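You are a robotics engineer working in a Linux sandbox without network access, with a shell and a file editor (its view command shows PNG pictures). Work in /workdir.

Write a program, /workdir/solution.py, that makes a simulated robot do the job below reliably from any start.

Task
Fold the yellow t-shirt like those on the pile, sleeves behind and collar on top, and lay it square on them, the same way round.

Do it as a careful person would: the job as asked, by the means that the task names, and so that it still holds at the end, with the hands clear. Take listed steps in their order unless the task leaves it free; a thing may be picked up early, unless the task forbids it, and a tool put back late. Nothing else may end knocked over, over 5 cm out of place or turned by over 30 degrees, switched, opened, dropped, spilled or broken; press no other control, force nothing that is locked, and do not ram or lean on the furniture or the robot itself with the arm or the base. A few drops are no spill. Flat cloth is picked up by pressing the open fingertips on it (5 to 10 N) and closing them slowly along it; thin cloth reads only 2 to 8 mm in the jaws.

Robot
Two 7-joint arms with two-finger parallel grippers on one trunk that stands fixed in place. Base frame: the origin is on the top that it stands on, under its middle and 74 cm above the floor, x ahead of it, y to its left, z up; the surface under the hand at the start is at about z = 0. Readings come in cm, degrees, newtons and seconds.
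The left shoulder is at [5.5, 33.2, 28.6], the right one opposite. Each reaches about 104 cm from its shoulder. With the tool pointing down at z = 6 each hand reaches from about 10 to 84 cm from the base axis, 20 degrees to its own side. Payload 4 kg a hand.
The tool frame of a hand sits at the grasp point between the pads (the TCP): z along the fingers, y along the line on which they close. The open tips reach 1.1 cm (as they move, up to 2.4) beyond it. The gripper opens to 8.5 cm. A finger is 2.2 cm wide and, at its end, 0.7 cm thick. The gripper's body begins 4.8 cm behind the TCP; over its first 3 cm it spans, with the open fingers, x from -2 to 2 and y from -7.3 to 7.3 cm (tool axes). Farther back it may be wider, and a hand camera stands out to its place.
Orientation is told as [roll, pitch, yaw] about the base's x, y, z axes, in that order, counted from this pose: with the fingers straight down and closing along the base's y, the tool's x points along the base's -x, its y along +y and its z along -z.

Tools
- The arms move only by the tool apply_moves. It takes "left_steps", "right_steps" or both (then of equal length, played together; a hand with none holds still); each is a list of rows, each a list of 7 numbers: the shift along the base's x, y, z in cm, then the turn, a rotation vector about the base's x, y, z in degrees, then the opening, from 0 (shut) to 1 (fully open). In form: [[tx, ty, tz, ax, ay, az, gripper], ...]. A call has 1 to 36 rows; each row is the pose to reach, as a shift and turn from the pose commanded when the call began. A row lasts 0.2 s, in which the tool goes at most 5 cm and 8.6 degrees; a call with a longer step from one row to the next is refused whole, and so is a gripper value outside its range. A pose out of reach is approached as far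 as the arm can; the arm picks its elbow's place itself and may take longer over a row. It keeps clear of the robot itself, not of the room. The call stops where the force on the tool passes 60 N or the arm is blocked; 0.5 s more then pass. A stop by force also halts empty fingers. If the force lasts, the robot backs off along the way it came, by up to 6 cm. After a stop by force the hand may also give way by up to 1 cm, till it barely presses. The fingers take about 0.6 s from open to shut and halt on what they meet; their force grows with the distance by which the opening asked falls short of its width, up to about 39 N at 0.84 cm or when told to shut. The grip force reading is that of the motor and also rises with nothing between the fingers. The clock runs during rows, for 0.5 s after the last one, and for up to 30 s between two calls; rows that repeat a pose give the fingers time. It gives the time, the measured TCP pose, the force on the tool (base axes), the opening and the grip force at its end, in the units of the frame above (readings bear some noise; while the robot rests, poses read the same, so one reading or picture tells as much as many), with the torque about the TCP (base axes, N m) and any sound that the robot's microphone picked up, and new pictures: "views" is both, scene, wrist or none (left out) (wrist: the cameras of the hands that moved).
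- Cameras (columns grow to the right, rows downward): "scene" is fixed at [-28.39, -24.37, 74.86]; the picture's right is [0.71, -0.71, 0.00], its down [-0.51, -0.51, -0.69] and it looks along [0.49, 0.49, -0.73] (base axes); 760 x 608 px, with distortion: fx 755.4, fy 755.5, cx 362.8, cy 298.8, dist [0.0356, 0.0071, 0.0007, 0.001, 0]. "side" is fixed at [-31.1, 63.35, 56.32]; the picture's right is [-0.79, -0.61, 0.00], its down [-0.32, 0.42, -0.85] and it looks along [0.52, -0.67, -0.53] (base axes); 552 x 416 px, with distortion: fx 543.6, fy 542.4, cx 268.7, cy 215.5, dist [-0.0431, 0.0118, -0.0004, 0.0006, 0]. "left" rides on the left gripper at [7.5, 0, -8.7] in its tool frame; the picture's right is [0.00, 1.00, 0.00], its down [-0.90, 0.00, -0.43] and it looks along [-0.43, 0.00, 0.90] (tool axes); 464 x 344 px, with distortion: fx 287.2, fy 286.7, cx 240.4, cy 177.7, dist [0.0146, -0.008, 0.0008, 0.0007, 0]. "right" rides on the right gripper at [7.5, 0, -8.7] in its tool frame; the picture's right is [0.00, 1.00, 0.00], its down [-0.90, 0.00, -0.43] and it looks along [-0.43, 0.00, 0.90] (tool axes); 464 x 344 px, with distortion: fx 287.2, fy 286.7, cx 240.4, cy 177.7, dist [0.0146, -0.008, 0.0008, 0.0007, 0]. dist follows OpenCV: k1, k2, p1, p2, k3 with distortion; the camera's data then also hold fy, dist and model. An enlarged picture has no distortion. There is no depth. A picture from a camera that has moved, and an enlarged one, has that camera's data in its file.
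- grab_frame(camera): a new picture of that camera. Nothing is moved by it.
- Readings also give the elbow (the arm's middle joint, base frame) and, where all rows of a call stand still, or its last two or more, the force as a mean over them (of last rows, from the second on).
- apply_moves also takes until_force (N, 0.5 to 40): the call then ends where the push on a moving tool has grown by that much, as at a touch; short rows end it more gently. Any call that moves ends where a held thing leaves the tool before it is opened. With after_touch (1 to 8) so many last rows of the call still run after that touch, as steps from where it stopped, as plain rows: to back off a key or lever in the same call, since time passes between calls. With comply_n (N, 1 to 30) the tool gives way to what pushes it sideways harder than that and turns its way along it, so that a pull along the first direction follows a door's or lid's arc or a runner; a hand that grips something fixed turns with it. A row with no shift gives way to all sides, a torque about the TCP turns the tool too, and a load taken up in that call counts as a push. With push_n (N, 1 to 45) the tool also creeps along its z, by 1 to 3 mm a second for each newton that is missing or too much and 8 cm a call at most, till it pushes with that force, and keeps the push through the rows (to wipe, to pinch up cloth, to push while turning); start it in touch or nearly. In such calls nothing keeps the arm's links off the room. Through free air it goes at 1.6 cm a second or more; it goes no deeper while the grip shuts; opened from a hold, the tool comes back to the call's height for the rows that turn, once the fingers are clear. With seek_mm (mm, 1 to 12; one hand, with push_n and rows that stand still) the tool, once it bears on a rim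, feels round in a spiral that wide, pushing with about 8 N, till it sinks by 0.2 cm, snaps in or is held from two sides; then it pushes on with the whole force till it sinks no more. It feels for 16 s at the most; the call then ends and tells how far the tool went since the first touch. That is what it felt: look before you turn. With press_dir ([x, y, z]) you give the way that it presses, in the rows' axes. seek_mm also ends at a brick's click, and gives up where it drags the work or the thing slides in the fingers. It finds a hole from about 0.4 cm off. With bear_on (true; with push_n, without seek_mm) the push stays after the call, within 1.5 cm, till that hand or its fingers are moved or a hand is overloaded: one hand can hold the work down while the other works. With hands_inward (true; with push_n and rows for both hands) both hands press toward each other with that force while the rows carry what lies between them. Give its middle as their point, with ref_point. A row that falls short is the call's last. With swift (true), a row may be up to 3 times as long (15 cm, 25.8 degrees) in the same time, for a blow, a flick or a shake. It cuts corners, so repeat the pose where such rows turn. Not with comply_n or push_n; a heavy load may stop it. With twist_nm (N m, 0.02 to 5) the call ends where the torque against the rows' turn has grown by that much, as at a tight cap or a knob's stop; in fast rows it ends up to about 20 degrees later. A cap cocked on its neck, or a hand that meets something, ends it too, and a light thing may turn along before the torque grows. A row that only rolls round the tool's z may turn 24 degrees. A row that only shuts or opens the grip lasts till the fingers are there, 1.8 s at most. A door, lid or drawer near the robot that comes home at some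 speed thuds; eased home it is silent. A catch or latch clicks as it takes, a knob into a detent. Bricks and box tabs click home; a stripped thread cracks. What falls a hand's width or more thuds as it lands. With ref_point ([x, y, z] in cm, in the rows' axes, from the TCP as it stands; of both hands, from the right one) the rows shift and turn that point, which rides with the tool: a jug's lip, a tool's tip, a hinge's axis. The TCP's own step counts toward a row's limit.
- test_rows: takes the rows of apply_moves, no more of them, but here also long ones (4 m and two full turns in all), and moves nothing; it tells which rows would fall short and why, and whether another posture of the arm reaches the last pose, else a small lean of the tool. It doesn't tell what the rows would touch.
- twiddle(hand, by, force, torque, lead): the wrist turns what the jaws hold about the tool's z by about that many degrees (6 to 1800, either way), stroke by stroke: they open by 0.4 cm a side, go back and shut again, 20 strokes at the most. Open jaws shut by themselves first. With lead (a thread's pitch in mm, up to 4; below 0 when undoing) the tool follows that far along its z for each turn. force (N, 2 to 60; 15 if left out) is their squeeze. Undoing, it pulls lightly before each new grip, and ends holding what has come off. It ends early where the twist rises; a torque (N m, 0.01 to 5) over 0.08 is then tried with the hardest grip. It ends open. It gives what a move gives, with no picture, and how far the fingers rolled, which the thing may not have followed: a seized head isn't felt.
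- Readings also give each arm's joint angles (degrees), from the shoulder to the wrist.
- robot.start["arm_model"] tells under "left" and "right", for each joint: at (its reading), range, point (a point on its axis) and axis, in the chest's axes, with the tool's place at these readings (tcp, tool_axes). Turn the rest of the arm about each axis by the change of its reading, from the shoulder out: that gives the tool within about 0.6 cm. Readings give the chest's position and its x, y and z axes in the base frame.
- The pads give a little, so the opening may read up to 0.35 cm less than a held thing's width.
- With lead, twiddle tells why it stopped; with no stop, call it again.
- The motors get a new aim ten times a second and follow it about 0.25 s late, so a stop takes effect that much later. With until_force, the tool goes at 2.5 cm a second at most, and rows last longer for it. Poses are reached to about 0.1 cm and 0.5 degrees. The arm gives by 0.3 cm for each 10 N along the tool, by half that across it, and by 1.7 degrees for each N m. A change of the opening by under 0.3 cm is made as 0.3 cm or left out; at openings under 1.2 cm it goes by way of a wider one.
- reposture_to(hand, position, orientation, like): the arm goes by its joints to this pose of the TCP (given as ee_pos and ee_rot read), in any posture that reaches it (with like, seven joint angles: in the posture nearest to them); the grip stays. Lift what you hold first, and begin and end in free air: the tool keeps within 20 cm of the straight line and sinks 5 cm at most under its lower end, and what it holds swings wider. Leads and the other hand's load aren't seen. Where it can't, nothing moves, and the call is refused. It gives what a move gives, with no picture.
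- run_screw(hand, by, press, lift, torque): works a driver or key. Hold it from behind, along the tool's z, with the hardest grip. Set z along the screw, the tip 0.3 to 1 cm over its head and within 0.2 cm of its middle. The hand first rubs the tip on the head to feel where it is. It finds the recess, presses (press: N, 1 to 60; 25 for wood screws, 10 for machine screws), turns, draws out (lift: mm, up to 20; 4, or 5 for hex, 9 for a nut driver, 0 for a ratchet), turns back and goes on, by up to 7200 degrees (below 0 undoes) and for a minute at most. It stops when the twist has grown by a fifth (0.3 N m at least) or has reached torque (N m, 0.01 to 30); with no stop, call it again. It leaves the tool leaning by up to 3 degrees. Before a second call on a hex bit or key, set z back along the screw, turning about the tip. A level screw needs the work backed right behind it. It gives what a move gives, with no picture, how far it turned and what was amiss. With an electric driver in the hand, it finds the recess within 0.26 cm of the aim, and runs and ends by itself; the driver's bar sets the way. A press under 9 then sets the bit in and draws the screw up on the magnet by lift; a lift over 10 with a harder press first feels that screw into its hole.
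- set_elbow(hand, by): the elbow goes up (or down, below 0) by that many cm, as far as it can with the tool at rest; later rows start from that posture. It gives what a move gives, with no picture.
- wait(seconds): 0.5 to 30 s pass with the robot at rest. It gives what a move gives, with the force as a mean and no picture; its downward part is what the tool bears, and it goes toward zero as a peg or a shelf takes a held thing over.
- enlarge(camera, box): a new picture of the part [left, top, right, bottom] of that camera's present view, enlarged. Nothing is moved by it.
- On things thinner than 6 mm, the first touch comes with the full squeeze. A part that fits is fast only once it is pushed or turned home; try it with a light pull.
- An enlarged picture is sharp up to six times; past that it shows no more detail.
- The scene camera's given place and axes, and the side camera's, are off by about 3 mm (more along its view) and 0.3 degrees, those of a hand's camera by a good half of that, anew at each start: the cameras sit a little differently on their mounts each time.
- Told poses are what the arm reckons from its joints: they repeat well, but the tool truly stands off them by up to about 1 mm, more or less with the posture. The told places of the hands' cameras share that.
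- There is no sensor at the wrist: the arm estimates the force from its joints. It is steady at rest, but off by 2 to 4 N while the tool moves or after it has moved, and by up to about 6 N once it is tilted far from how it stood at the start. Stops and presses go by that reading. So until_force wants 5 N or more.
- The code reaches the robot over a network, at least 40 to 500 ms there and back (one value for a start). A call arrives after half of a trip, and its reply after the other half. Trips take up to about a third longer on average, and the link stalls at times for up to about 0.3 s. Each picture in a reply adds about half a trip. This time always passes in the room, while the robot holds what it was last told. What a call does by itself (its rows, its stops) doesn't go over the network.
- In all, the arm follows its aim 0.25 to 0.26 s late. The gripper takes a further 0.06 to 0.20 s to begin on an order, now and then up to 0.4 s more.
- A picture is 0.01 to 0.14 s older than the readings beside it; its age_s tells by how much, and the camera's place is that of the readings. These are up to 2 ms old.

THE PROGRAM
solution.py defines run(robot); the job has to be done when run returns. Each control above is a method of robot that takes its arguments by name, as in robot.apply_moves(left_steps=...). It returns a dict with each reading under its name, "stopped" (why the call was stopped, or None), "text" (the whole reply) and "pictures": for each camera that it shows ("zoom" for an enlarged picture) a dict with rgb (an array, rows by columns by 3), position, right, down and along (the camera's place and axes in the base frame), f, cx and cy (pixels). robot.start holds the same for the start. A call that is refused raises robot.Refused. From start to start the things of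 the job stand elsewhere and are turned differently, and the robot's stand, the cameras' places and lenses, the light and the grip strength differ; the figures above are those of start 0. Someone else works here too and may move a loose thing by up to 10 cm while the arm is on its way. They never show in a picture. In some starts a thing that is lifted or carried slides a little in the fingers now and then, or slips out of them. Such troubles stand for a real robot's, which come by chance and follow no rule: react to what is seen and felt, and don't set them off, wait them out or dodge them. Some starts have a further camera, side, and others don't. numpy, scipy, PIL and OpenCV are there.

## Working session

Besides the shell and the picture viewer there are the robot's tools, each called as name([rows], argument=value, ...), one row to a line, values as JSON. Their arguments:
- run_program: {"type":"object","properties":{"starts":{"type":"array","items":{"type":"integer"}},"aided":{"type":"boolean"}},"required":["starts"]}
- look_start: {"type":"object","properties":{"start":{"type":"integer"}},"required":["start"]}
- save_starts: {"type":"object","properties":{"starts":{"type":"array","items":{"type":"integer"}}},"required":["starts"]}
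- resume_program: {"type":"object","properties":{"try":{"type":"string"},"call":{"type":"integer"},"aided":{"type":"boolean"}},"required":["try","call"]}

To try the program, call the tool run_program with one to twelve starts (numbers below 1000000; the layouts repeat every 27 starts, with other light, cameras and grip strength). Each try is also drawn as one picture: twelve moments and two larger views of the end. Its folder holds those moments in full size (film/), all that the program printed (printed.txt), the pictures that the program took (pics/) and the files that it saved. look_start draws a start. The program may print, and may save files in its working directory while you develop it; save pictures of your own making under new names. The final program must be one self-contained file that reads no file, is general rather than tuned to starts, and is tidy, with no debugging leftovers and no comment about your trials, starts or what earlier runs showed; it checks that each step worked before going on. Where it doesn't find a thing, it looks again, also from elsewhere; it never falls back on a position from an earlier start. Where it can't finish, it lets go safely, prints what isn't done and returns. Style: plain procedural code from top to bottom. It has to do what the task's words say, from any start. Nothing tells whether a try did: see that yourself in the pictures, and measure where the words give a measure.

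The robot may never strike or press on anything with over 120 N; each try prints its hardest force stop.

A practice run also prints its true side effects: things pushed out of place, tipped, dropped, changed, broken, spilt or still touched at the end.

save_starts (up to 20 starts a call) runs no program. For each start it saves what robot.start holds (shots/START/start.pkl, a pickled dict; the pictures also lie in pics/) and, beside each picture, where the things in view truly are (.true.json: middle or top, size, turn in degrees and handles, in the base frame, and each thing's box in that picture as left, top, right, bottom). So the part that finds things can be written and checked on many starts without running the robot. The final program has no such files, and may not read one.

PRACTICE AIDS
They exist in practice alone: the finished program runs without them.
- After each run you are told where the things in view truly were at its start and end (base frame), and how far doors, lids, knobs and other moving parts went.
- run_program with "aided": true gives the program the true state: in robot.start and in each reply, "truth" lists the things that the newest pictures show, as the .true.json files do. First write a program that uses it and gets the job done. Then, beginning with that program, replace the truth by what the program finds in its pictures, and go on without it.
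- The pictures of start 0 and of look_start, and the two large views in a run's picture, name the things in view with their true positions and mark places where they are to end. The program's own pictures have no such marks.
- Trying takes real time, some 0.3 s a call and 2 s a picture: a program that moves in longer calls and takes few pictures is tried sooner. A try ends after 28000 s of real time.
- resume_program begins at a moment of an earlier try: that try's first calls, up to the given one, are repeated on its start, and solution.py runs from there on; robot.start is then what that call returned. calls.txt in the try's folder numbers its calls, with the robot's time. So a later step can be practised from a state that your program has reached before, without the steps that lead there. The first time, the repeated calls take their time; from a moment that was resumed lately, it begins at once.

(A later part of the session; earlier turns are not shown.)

```bash
cd /workdir; wc -l dev/*.py; cat dev/arm.py
```

```text
   135 dev/acts.py
   558 dev/arm.py
    35 dev/base0.py
   124 dev/base1.py
     8 dev/brief.py
    11 dev/build.py
    27 dev/common.py
    24 dev/fake.py
   406 dev/job.py
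    35 dev/kin.py
    18 dev/looks.py
    20 dev/mont.py
    38 dev/note.py
   300 dev/plans.py
    29 dev/res.py
   265 dev/see.py
    21 dev/states.py
    21 dev/story.py
    11 dev/t1.py
    19 dev/t2.py
    43 dev/t3.py
    15 dev/t4.py
    19 dev/t5.py
    38 dev/t6.py
    16 dev/t7.py
    36 dev/t8.py
     2 dev/walls.py
  2274 total
import re

import numpy as np
import cv2
from scipy import ndimage, sparse
from scipy.spatial import cKDTree
from scipy.spatial.transform import Rotation

HANDS = ("left", "right")
OTHER = {"left": "right", "right": "left"}
DOWN = np.diag([-1.0, 1.0, -1.0])      # tool axes at roll = pitch = yaw = 0
UP = np.array([0.0, 0.0, 1.0])
CROSS = np.cross(np.eye(3), np.eye(3)[:, None]).reshape(3, 9)        # makes a vector into its cross-product matrix
AJAR = 0.37                            # opening of empty hands, and before a pinch
HOVER = 9.0                            # fingertip height for moves with empty hands
CEILING = 92.0                         # the arms stay about as low as the robot's head
NEVER = 1e3                            # cost of what cannot be done
SWEEP = np.array([1, 1, 0.7, 0.8, 0.4, 0.5, 0.25])        # how much of the arm each joint swings

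# Balls that cover an arm: (share of the link, radius) and (place in the tool frame, radius).
UPPER_ARM = np.array([(0.0, 7.0), (0.25, 5.5), (0.5, 5.0), (0.75, 5.5), (1.0, 7.0)])
FOREARM = np.array([(0.28, 5.0), (0.52, 4.2), (0.76, 4.5), (1.0, 5.8)])
GRIPPER = np.array([(0, 0, -23, 4.5), (3.5, 2, -16, 4.2), (3.5, -2, -16, 4.2), (0, 0, -12, 4.3), (7.5, 0, -9, 3.2),
                    (0, 3, -6, 3.2), (0, -3, -6, 3.2), (0, 0, -1, 2.5)])
RADII = np.r_[UPPER_ARM[:, 1], FOREARM[:, 1], GRIPPER[:, 3]]
# Balls that cover the trunk: foot, plate, mast and head.
TRUNK = np.array([(0, 0, 3, 6.0)] + [(x, 0, 10, 3.8) for x in (-10, -5, 0, 4)]
                 + [(-16 * k / 18, 0, 10 + 60 * k / 18, 2.8) for k in range(19)] + [(-14, 0, 80, 8.0)])

now = {"missed": []}                   # the robot, its last reply, what it was last told and postures that it didn't get to
room = {}                              # the robot's posts, the wall, the table top and the pile


class Trouble(Exception):
    """A step that could not be done."""


# ---------------------------------------------------------------- geometry

def unit(v):
    return v / np.maximum(np.linalg.norm(v, axis=-1, keepdims=True), 1e-9)


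def heading(v):
    return np.degrees(np.arctan2(v[..., 1], v[..., 0]))


def toward(angle):
    return np.stack([np.cos(np.radians(angle)), np.sin(np.radians(angle))], -1)


def across(way):
    """The direction to the left of a level one."""
    return np.stack([-way[..., 1], way[..., 0]], -1)


def wrapped(angle):
    return (angle + 180) % 360 - 180


def at_height(xy, z):
    xy = np.asarray(xy, float)
    return np.concatenate([xy, np.broadcast_to(z, xy.shape[:-1])[..., None]], -1)


def turn(axis, degrees):
    """Rotation matrices about unit axes; both may be arrays."""
    k = (axis @ CROSS).reshape(axis.shape + (3,))
    a = np.radians(degrees)[..., None, None]
    return np.eye(3) + np.sin(a) * k + (1 - np.cos(a)) * (k @ k)


def finer(path, parts):
    """A path, along the first axis, with each step cut into parts."""
    shares = (np.arange(parts) / parts).reshape((1, -1) + (1,) * (path.ndim - 1))
    return np.concatenate([(path[:-1, None] + shares * np.diff(path, axis=0)[:, None]).reshape((-1,) + path.shape[1:]), path[-1:]])


def off_pile(points):
    """How far places lie from the pile's edge; below 0 on it."""
    pile = room["pile"]
    beyond = np.abs((np.asarray(points) - pile["middle"]) @ np.stack([pile["way"], across(pile["way"])], 1)) - pile["size"] / 2 - 0.1
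    return np.linalg.norm(np.maximum(beyond, 0), axis=-1) + np.minimum(beyond.max(-1), 0)


def tip_length(opening):
    """How far the fingertips reach beyond the TCP."""
    return np.interp(opening, [0, 0.4, 0.5, 0.6, 0.8, 1], [2.35, 2.27, 2.2, 2.08, 1.7, 1.1])


# ---------------------------------------------------------------- arm model

def read_arms(start):
    chest = np.array(start["chest position"])
    for hand in HANDS:
        model = {key: np.array(value, float) for key, value in start["arm_model"][hand].items()}
        model["point"] += chest
        model["tcp"] += chest
        model["axis"] = unit(model["axis"])
        model["tool_axes"] = Rotation.from_matrix(model["tool_axes"].T).as_matrix()
        now[hand] = {"model": model, "opening": 1.0, "aim": None}
        points, axes, _, _ = forward(hand, np.zeros(7))
        model["sign"] = np.sign(axes.sum(1))
        model["shoulder"] = np.r_[points[0, :2], points[1, 2]]
        model["column"] = np.array([(*points[0, :2], z, 5.3) for z in (3, 9, 15, 21)])
        model["plain"] = plain_postures(hand)
    room["posts"] = np.r_[TRUNK, now["left"]["model"]["column"], now["right"]["model"]["column"]]


def forward(hand, joints):
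    """Joint places, joint axes, TCP and tool axes for an array of postures."""
    model = now[hand]["model"]
    frame = np.broadcast_to(np.eye(3), joints.shape[:-1] + (3, 3))
    shift, points, axes = 0, [], []
    for i in range(7):
        points.append(frame @ model["point"][i] + shift)
        axes.append(frame @ model["axis"][i])
        frame = frame @ turn(model["axis"][i], joints[..., i] - model["at"][i])
        shift = points[-1] - frame @ model["point"][i]
    return np.stack(points, -2), np.stack(axes, -2), frame @ model["tcp"] + shift, frame @ model["tool_axes"]


def inverse(hand, joints, tcp, tool, rounds):
    """Move postures to TCP poses with the least joint motion, as the arm does; also gives what is left."""
    low, high = now[hand]["model"]["range"].T
    for k in range(rounds + 1):
        points, axes, here, frame = forward(hand, joints)
        twist = np.cross(frame, tool, axis=-2).sum(-1) / 2
        miss = np.concatenate([tcp - here, 30 * twist], -1)
        if k == rounds:
            return joints, np.linalg.norm(tcp - here, axis=-1) + 10 * np.linalg.norm(tool - frame, axis=(-1, -2))
        rates = np.concatenate([np.cross(axes, here[..., None, :] - points), 30 * axes], -1)
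        step = np.degrees(rates @ np.linalg.solve(np.swapaxes(rates, -1, -2) @ rates + 4 * np.eye(6), miss[..., None]))[..., 0]
        joints = np.clip(joints + step / np.maximum(1, np.abs(step).max(-1, keepdims=True) / 25), low, high)


def postures_for(hand, tcp, tool, swing):
    """Elbow-up postures for TCP poses, with the elbow swung sideways by about `swing`; the arm never turns through its outer side."""
    model = now[hand]["model"]
    inward = heading(-model["shoulder"])
    way = inward + wrapped(heading(tcp - 31 * tool[..., 2] - model["shoulder"]) - inward)
    first, roll = np.clip(way + swing / 2, -155, 155), wrapped(way - heading(tool[..., 1]) - 90)
    seed = np.stack(np.broadcast_arrays(first, 30, way - first - 0.2 * swing, 95, 0.3 * swing, 55, roll), -1)
    return inverse(hand, seed * model["sign"], tcp, tool, 12)


def plain_postures(hand):
    """A net of postures round the shoulder, with the elbow up and the fingers down."""
    shoulder = now[hand]["model"]["shoulder"]
    way, out, z, roll = (a.ravel() for a in np.meshgrid(heading(-shoulder) + np.arange(-175, 176, 14), [22, 31, 43, 57], [15, 28, 42], [-90, 90]))
    joints, miss = postures_for(hand, at_height(shoulder[:2] + out[:, None] * toward(way), z), turn(UP, way + roll) @ DOWN, 0 * way)
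    return joints[strain(hand, joints, miss) < 3]


def balls(hand, joints):
    points, _, tcp, tool = forward(hand, joints)
    shoulder, elbow, wrist = (points[..., i, None, :] for i in (1, 3, 5))
    return np.concatenate([shoulder + (elbow - shoulder) * UPPER_ARM[:, :1], elbow + (wrist - elbow) * FOREARM[:, :1],
                           tcp[..., None, :] + GRIPPER[:, :3] @ np.swapaxes(tool, -1, -2)], -2)


def gap(centres, radii, others, other_radii):
    """Least distance between two sets of balls."""
    centres, others = centres.astype(np.float32), others.astype(np.float32)
    apart = -2 * centres @ np.swapaxes(others, -1, -2).copy()
    apart += (centres ** 2).sum(-1)[..., :, None] + 0.01
    apart += (others ** 2).sum(-1)[..., None, :]
    np.sqrt(apart, out=apart)
    apart -= (radii[:, None] + other_radii).astype(np.float32)
    return apart.reshape(apart.shape[:-2] + (-1,)).min(-1).astype(float)


def clearance(hand, body):
    """Distance of an arm's balls from the walls, the table, the ceiling, the trunk and both arms' columns."""
    fixed = np.r_[TRUNK, now[OTHER[hand]]["model"]["column"]]
    own = np.r_[now[hand]["model"]["column"], [(*now[hand]["model"]["shoulder"], 6.5)]]
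    least = np.minimum(gap(body, RADII, fixed[:, :3], fixed[:, 3]), gap(body[..., 8:, :], RADII[8:], own[:, :3], own[:, 3]) - 2)
    least = np.minimum(least, gap(body[..., 10:, :], RADII[10:], body[..., 1:3, :], RADII[1:3]) - 1)
    least = np.minimum(least, np.minimum((body[..., :-1, 2] - RADII[:-1]).min(-1) + 1, CEILING - (body[..., 2] + RADII).max(-1)))
    normals, distances = room["walls"]
    return np.minimum(least, (distances - 2 - body[..., :2] @ normals.T - RADII[:, None]).min((-1, -2)))


def crowding(distance):
    return np.where(distance < 0, NEVER - distance, np.maximum(4 - distance, 0) ** 2 / 4 + 4 * np.maximum(2 - distance, 0))


def strain(hand, joints, miss):
    """The cost of postures that miss their pose, are near a joint's end or are twisted."""
    low, high = now[hand]["model"]["range"].T
    margin = np.minimum(joints - low, high - joints).min(-1)
    twist = (np.maximum(np.abs(joints[..., [2, 4]]) - 60, 0) ** 2).sum(-1) / 1000
    return np.where((miss > 1) | (margin < 3), NEVER + miss, np.maximum(20 - margin, 0) ** 2 / 100 + twist)


def posture_cost(hand, joints, miss, body):
    return strain(hand, joints, miss) + crowding(clearance(hand, body))


def joints_now(hand):
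    return np.array(now["reply"][hand + "_joint angles"], float)


# ---------------------------------------------------------------- planning of grips

def leaning(lean, yaw):
    """Tool axes with the fingers slanted toward the vector `lean`, by its length in degrees."""
    return turn(unit(np.cross(at_height(lean, 0), UP)), np.linalg.norm(lean, axis=-1)) @ turn(UP, yaw) @ DOWN


def grip_ways(hand, grip, partner, limit):
    """Ways for one hand to carry out a grip, leaning as it needs to: costs, first postures, tool axes and balls along its path."""
    if limit < 0:
        return None
    spin = np.broadcast_to(grip.get("spin", 0), len(grip["path"]))
    skews = np.array([0, -15, 15, -30, 30] if grip["fussy"] > 30 else [0, -30, 30, -60, 60, 90], float)
    skew, swing = (a.reshape(-1, 1) for a in np.meshgrid(np.r_[skews, skews + 180], [0, -50, 50]))
    yaw = grip["closing"] - 90 + skew
    cost = grip["fussy"] * np.sin(np.radians(skew)) ** 2 + (swing / 80) ** 2
    changes = np.r_[[(0, 0)], 12 * toward(np.arange(0, 360, 60)), 24 * toward(np.arange(30, 360, 60))]
    trail = []
    for k, tip in enumerate(grip["path"]):
        if k == 0 or grip.get("press"):        # both fingertips stay at one height
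            lean = toward(yaw + spin[k]) * np.array([0, -10, 10, -20, 20, -30, 30])[:, None]
        else:
            lean = lean + changes
            cost = cost + (changes ** 2).sum(1) / 2000
        tool = leaning(lean, yaw + spin[k])
        tcp = tip - tip_length(0) * tool[..., 2]
        joints, miss = postures_for(hand, tcp, tool, swing) if k == 0 else inverse(hand, joints, tcp, tool, 3)
        body = balls(hand, joints)
        cost = cost + posture_cost(hand, joints, miss, body) / 2 + (lean ** 2).sum(-1) / (2500 if k else 300)
        guess = 0
        if partner is not None:
            beside = partner["path"][k] + np.array([8, 16, 24, 32])[:, None] * UP
            guess = np.maximum(6 - gap(body, RADII, beside, 4.5), 0) ** 2 / 12
        alive = np.flatnonzero(cost.min(1) < cost.min() + 15)
        pick = alive[:, None], (cost + guess)[alive].argmin(1)[:, None]
        cost, lean, joints, yaw = cost[pick], lean[pick], joints[pick], yaw[alive]
        trail = [[part[alive] for part in step] for step in trail] + [[joints, tool[pick]]]
        if cost.min() > limit:
            return None
    joints, tools = (np.concatenate(part, 1) for part in zip(*trail))
    tip = at_height(grip["path"][0][:2], HOVER + 0.7 * grip["path"][0][2])
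    above, miss = inverse(hand, joints[:, 0], tip - tip_length(0) * tools[:, 0, :, 2], tools[:, 0], 4)
    bodies = balls(hand, np.concatenate([above[None], finer(joints.swapaxes(0, 1), 3)]).swapaxes(0, 1))
    cost = cost[:, 0] + strain(hand, above, miss) + crowding(clearance(hand, bodies).min(1)) + np.abs(above - joints_now(hand)).max(1) / 300
    for missed in now["missed"]:
        cost += 15 * (np.abs(above - missed).max(1) < 20)
    return cost, above, tools, bodies


def path_cost(paths):
    """The cost of fingers that pass close by the pile, and of cloth between two hands that brushes a post."""
    tips = finer(paths.swapaxes(0, 1), 3)
    low = tips[tips[..., 2] < room["pile"]["top"] - 0.8]
    cost = crowding(off_pile(low[:, :2]).min(initial=99) - 2) + crowding(off_pile(tips[0, tips[0, :, 2] < 2, :2]).min(initial=99) - 3.2)
    if len(paths) == 2:
        cloth = np.linspace(tips[:, 0], tips[:, 1], 9)
        cloth = np.r_[cloth.reshape(-1, 3), at_height(cloth[2:-2, tips[..., 2].min(1) > 12, :2], 9).reshape(-1, 3)]
        cost += crowding(gap(cloth, np.zeros(len(cloth)), room["posts"][:, :3], room["posts"][:, 3]) + 0.5)
    return cost


def paths_of(grips):
    return np.array([grip["path"] for grip in grips])


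def plan_grips(grips, limit=NEVER / 2):
    """Share one or two grips out among the hands; gives the cost and each hand's grip, first posture and tool axes."""
    best, toll = (limit, None), path_cost(paths_of(grips))
    for order in (HANDS, HANDS[::-1]):
        ways = []
        for hand, grip, partner in zip(order, grips, grips[::-1] if len(grips) == 2 else [None]):
            ways.append(grip_ways(hand, grip, partner, best[0] - toll - sum(way[0].min() for way in ways)))
            if ways[-1] is None:
                break
        else:
            cost = ways[0][0] + toll
            if len(grips) == 2:
                apart = gap(ways[0][3][:, None], RADII, ways[1][3][None], RADII).min(-1)
                cost = cost[:, None] + ways[1][0] + crowding(apart - 0.5) + np.maximum(9 - apart, 0) / 3
            pick = np.unravel_index(cost.argmin(), cost.shape)
            if cost[pick] < best[0]:
                best = (cost[pick], {hand: dict(grip, joints=way[1][i], tools=way[2][i], bodies=way[3][i])
                                     for hand, grip, way, i in zip(order, grips, ways, pick)})
    return best if best[1] else (NEVER, None)


# ---------------------------------------------------------------- moving
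< truncated lines 320-321 >
..._joints, margin):
    """Postures that lead one empty hand to the goal posture past the room and the other arm, or None."""
    other = balls(OTHER[hand], other_joints)

    def spare(joints):
        body = balls(hand, joints)
        return np.minimum(np.minimum(clearance(hand, body), gap(body, RADII, other, RADII) - margin), 3 * (body[..., -1, 2] - HOVER - 1))

    def spare_between(firsts, seconds):
        counts = (np.abs((seconds - firsts) * SWEEP).max(1) / 5).astype(int) + 3
        starts, link = np.cumsum(counts) - counts, np.repeat(np.arange(len(counts)), counts)
        shares = (np.arange(len(link)) - starts[link]) / (counts[link] - 1)
        return np.minimum.reduceat(spare(firsts[link] + shares[:, None] * (seconds - firsts)[link]), starts)

    ends = np.stack([start, goal])
    least = spare(ends)
    if np.abs(goal - start).max() < 3:
        return []
    if least[1] < -1:
        return None
    if spare_between(ends[:1], ends[1:])[0] > min(least.min(), 4) - 0.5:
        return [goal]
    _, _, tcp, tool = forward(hand, ends)
    shifts = np.array([at_height(far * toward(way), rise) for way in range(0, 360, 45) for far, rise in ((8, 0), (10, 10), (22, 6))])
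    aside, miss = inverse(hand, np.repeat(ends[:, None], len(shifts), 1), tcp[:, None] + shifts, tool[:, None], 6)
    plain = now[hand]["model"]["plain"]
    nodes = np.r_[aside[strain(hand, aside, miss) < 4], plain[np.abs(plain[:, 0] - ends[:, 0].mean()) < np.ptp(ends[:, 0]) / 2 + 70]]
    nodes = np.r_[ends, nodes[spare(nodes) > min(least.min(), 1.5)]]
    lengths = np.linalg.norm((nodes[:, None] - nodes) * SWEEP, axis=-1)
    is_plain = np.isin(nodes[:, 0], plain[:, 0])
    linked = lengths.argsort(1).argsort(1) < 7
    linked |= (lengths + NEVER * ~is_plain).argsort(1).argsort(1) < np.where(np.arange(len(nodes)) < 2, 40, 5)[:, None]
    linked[0, 1] = True
    firsts, seconds = np.nonzero(np.triu(linked | linked.T, 1))
    spares = np.full(lengths.shape, -NEVER)
    spares[firsts, seconds] = spares[seconds, firsts] = spare_between(nodes[firsts], nodes[seconds])
    tolls = np.where(spares > min(least.min() - 0.5, 1), (lengths + 3) * (1 + np.maximum(5 - spares, 0) ** 2 / 4), 0)
    effort, before = sparse.csgraph.dijkstra(tolls, False, 1, return_predecessors=True)
    if np.isinf(effort[0]):
        return None
    route = [0]
    while route[-1] != 1:
        route.append(before[route[-1]])
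    stops = []
    while len(route) > 1:              # cut the corners where that brings the arm no nearer to anything
        enough = np.minimum(np.minimum.accumulate(spares[route[:-1], route[1:]]), 4.5) - 0.3
        route = route[np.flatnonzero(spare_between(nodes[[route[0]] * len(enough)], nodes[route[1:]]) > enough)[-1] + 1:]
        stops.append(nodes[route[0]])
    return stops


def hop_to(hand, goal, retries=1):
    """Go straight to a posture by the joints, in hops that keep the tool near a straight line; tells whether the arm got there."""
    path = np.linspace(joints_now(hand), goal, 9)
    _, _, tcp, tool = forward(hand, path)
    bow = np.linalg.norm(tcp - np.linspace(tcp[0], tcp[-1], 9), axis=1).max()
    if bow > 13 or tcp[:, 2].min() < tcp[[0, -1], 2].min() - 3 or np.abs((goal - path[0]) * SWEEP).max() > 80:
        return hop_to(hand, path[4]) and hop_to(hand, goal)
    angles = Rotation.from_matrix(tool[-1] @ DOWN).as_euler("xyz", degrees=True)
    try:
        now["reply"] = now["robot"].reposture_to(hand=hand, position=tcp[-1].tolist(), orientation=angles.tolist(), like=goal.tolist())
    except now["robot"].Refused:
        note('REFUSED', [], hand, path[0].round(), goal.round(), joints_now(OTHER[hand]).round(), traceback.format_exc()[-260:].split(chr(10))[-2])
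        return retries > 0 and hop_to(hand, path[4], 0) and hop_to(hand, goal, 0)
    now[hand]["aim"] = None
    astray = np.linalg.norm(balls(hand, joints_now(hand)) - balls(hand, goal), axis=1).max()
    note('hop', [hand], hand, goal.round().astype(int).tolist(), *(['ASTRAY', round(astray), joints_now(hand).round()] if astray > 3 else []))
    if now["reply"]["stopped"]:
        raise Trouble("the arm was stopped on its way")
    return astray < 6


def rest_postures(hand):
    """The present posture and plain ones with room round them, the nearest first."""
    joints = now[hand]["model"]["plain"]
    joints = joints[clearance(hand, balls(hand, joints)) > 3]
    return np.r_[[joints_now(hand)], joints[np.argsort(np.abs(joints - joints_now(hand)) @ SWEEP)]]


def out_of_the_way(hand, bodies, spare=6.0):
    """The nearest rest posture that keeps the spare distance, or most of it, from the other arm's balls."""
    rests = rest_postures(hand)
    return rests[np.minimum(gap(balls(hand, rests)[:, None], RADII, bodies, RADII).min(1), spare).argmax()]


def take_postures(goals):
    """Bring the empty hands to the given postures, one after the other; an arm in the way draws back first. Tells whether it could."""
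    tries = 0
    for margin, drawn_back in ((2, 0), (2, 1), (2, 2), (0, 0), (0, 1), (0, 2)):
        for first, second in (HANDS, HANDS[::-1]) * (tries < 2):
            legs = [(hand, goals.get(hand, joints_now(hand))) for hand in (first, second)]
            for hand in (second, first)[:drawn_back]:
                sweep = balls(OTHER[hand], np.linspace(joints_now(OTHER[hand]), dict(legs)[OTHER[hand]], 6))
                legs.insert(0, (hand, out_of_the_way(hand, sweep, 10)))
            joints, stops = {hand: joints_now(hand) for hand in HANDS}, []
            for hand, goal in legs:
                route = find_route(hand, joints[hand], goal, joints[OTHER[hand]], margin)
                if route is None:
                    break
                joints[hand] = goal
                stops += [(hand, stop) for stop in route]
            else:
                if all(hop_to(hand, stop) for hand, stop in stops):
                    return True
                tries += 1
    now["missed"] += goals.values()
    note('NO WAY', [], {h: (joints_now(h).round().tolist(), g.round().tolist()) for h, g in goals.items()})
    return False


def aim_now(hand):
    """The pose that the hand was last told, or where it stands if it did not get there."""
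    reply = now["reply"]
    return now[hand]["aim"] or (np.array(reply[hand + "_ee_pos"]),
                                Rotation.from_euler("xyz", reply[hand + "_ee_rot"], degrees=True).as_matrix() @ DOWN)


def rows_for(hand, goals):
    """Goals (TCP, tool axes, opening) as rows of a call."""
    origin, frame = aim_now(hand)
    return [np.r_[tcp - origin, Rotation.from_matrix(tool @ frame.T).as_rotvec(degrees=True), opening].tolist() for tcp, tool, opening in goals]


def shortfall(legs):
    """By how much the robot says that the hands would miss one of their goals."""
    text = now["robot"].test_rows(**{hand + "_steps": rows_for(hand, leg) for hand, leg in legs.items()})["text"]
    note('test', [], text[:200])
    return max([float(miss) for miss in re.findall(r"short by ([\d.]+) cm", text)], default=5 * ("short" in text))


def move(legs, speed=4.0, **options):
    """Move hands through lists of goals, in step with each other; tells whether they arrived."""
    last = {hand: (*aim_now(hand), now[hand]["opening"]) for hand in legs}
    steps = {hand: [] for hand in legs}
    for goals in zip(*legs.values()):
        goals = dict(zip(legs, goals))
        turns = {hand: Rotation.from_matrix(goals[hand][1] @ last[hand][1].T).as_rotvec() for hand in legs}
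        count = max(max(np.linalg.norm(goals[hand][0] - last[hand][0]) / speed, np.linalg.norm(turns[hand]) / 0.14) for hand in legs)
        for hand, (tcp, tool, opening) in last.items():
            steps[hand] += [(tcp + (goals[hand][0] - tcp) * share, Rotation.from_rotvec(turns[hand] * share).as_matrix() @ tool,
                             opening + (goals[hand][2] - opening) * share) for share in np.linspace(0, 1, int(count) + 2)[1:]]
        last = goals
    if len(steps[hand]) > 36:
        half = len(legs[hand]) // 2
        return all(move({hand: leg[part] for hand, leg in legs.items()}, speed, **options) for part in (np.s_[:half], np.s_[half:]))
    reply = now["reply"] = now["robot"].apply_moves(**{hand + "_steps": rows_for(hand, steps[hand]) for hand in legs}, **options)
    arrived = not reply["stopped"] and all(np.linalg.norm(last[hand][0] - reply[hand + "_ee_pos"]) < 1.2 for hand in legs)
    for hand in legs:
        now[hand].update(opening=last[hand][2], aim=last[hand][:2] if arrived else None)
    note('move', list(legs), arrived)
    return arrived


def set_fingers(hands, opening):
    move({hand: [(*aim_now(hand), opening)] for hand in hands})


def fingertips_at(tip, tool, opening):
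    """The goal of a move that puts the lowest edge of the fingertips at the height of `tip`."""
    low_edge = 0.9 * abs(tool[2, 0]) + (0.7 + 4.25 * opening) * abs(tool[2, 1])
    return np.asarray(tip) - tip_length(opening) * tool[:, 2] + low_edge * UP, tool, opening


# ---------------------------------------------------------------- cameras

def project(picture, points):
    """Pixels and depths of points in the base frame."""
    offset = np.asarray(points, float) - picture["position"]
    depth = offset @ picture["along"]
    x, y = (offset @ picture[axis] / np.maximum(depth, 1e-6) for axis in ("right", "down"))
    square = x * x + y * y
    k1, k2, p1, p2, k3 = picture.get("dist", np.zeros(5))
    scale = 1 + square * (k1 + square * (k2 + square * k3))
    x, y = x * scale + 2 * p1 * x * y + p2 * (square + 2 * x * x), y * scale + p1 * (square + 2 * y * y) + 2 * p2 * x * y
    pixels = np.stack([picture["f"] * x + picture["cx"], picture.get("fy", picture["f"]) * y + picture["cy"]], -1)
    return np.where(((square < 2) & (depth > 0))[..., None], pixels, -10), depth


def sight_gap(eye, targets, centres, radii):
    """How far the lines from an eye to the targets pass from some balls."""
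    rays = targets - eye[..., None, :]
    lengths = np.linalg.norm(rays, axis=-1)[..., None]
    offsets = centres - eye[..., None, :]
    along = unit(rays) @ np.swapaxes(offsets, -1, -2)
    nearest = np.clip(along, 0, lengths)
    return (np.sqrt(np.maximum((offsets ** 2).sum(-1)[..., None, :] - 2 * nearest * along + nearest ** 2, 0)) - radii).min(-1)


def camera_mount(hand):
    """Place and axes (right, down, along) of a hand's camera in its tool frame."""
    start = now["robot"].start
    picture = start["pictures"][hand]
    tool = Rotation.from_euler("xyz", start[hand + "_ee_rot"], degrees=True).as_matrix() @ DOWN
    axes = np.array([picture[name] for name in ("right", "down", "along")]).T
    return tool.T @ (np.array(picture["position"]) - start[hand + "_ee_pos"]), tool.T @ axes


def in_frame(picture, pixels, opening):
    """Which pixels lie inside a picture and, for a hand's camera, clear of the fingers with their opening."""
    height, width = picture["rgb"].shape[:2]
    column, row = pixels[..., 0], pixels[..., 1]
    lowest = 0.99 if opening is None else np.where(np.abs(column - picture["cx"]) < 70 * (opening > 0.9), 0.85, 0.6)
    return (column > 4) & (column < width - 4) & (row > 4) & (row < lowest * height)


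def plan_look(hand, targets, distance, upright, used):
    """A few unlike ways for a hand's camera to see the targets well, each with its cost, hand, posture and eye point."""
    place, axes = camera_mount(hand)
    picture = now["robot"].start["pictures"][hand]
    slants = [(0, 0)] + [(tilt, way) for tilt in (12, 24, 36, 48) for way in range(0, 360, 45)]
    tilt, way, roll, far = np.array([(*slant, roll, far) for slant in slants for roll in range(0, 360, 30) for far in (1, 1.15, 1.3)], float).T
    camera = turn(at_height(toward(way), 0), tilt) @ turn(UP, roll) @ DOWN
    eye = targets.mean(0) - (distance * far)[:, None] * unit(camera @ [0, -0.2, 1])
    tool = camera @ axes.T
    joints, miss = postures_for(hand, eye - tool @ place, tool, 0 * tilt)
    body = balls(hand, joints)
    local = (targets - eye[:, None]) @ camera
    seen = in_frame(picture, picture["f"] * local[..., :2] / np.maximum(local[..., 2:], 1) + (picture["cx"], picture["cy"]), 1)
    seen &= (sight_gap(eye, targets, room["posts"][:, :3], room["posts"][:, 3]) > 0) & (sight_gap(eye, targets, body[:, :9], RADII[:9]) > 0)
    cost = (posture_cost(hand, joints, miss, body) + 80 * (1 - seen.mean(1)) + upright * (tilt / 18) ** 2 + 3 * (far - 1)
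            + np.abs(joints - joints_now(hand)).max(1) / 150)
    for missed in now["missed"]:
        cost += 15 * (np.abs(joints - missed).max(1) < 20)
    for earlier in used:
        cost += np.maximum(18 - np.linalg.norm((eye - earlier["position"])[:, :2], axis=1), 0)
    picks = []
    for i in np.argsort(cost)[:200]:
        if cost[i] < NEVER and len(picks) < 5 and all(np.abs(joints[i] - joints[k])[:6].max() > 25 for k in picks):
            picks.append(i)
    return [(cost[i], hand, joints[i], eye[i]) for i in picks]


def look_at(targets, distance, upright=1.0, used=()):
    """A list with a hand camera's picture of the targets, taken away from the used pictures; empty if no hand gets there."""
    plans = [plan for hand in HANDS for plan in plan_look(hand, targets, distance, upright, used)]
    for cost, hand, joints, eye in sorted(plans, key=lambda plan: plan[0]):
        other = OTHER[hand]
        rests = rest_postures(other)
        bodies = balls(other, rests)
        spare = np.minimum(sight_gap(eye, targets, bodies, RADII).min(1), gap(bodies, RADII, balls(hand, joints), RADII) - 3)
        pick = np.minimum(spare, 3).argmax()
        if take_postures({hand: joints, other: rests[pick]} if pick else {hand: joints}):
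            note('look', [], hand, round(cost, 1))
            set_fingers([hand], 1)
            picture = seen_by(hand, now["robot"].grab_frame(camera=hand))
            set_fingers([hand], AJAR)
            return [picture]
        note('no way to look', [], hand, round(cost, 1))
    return []


def seen_by(camera, reply):
    """A camera's picture, with a mask of the pixels that the robot itself doesn't cover."""
    picture = dict(reply["pictures"][camera])
    rows, columns = np.indices(picture["rgb"].shape[:2])
    clear = in_frame(picture, np.stack([columns, rows], -1), now[camera]["opening"] if camera in HANDS else None).astype(np.uint8)
    parts = [room["posts"]]
    for hand in HANDS:
        body = np.c_[balls(hand, joints_now(hand)), RADII][:9 if hand == camera else None]
        parts += [body, (body[1:] + body[:-1]) / 2]
    parts = np.concatenate(parts)
    for pixel, depth, radius in zip(*project(picture, parts[:, :3]), parts[:, 3]):
        if depth > radius + 3 and tuple(pixel) != (-10, -10):
            cv2.circle(clear, tuple(pixel.astype(int).tolist()), int(picture["f"] * (radius + 0.5) / (depth - radius / 2)), 0, -1)
    picture["clear"] = clear
    return picture
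exec(open('/workdir/dev/note.py').read())  # DEBUG
```

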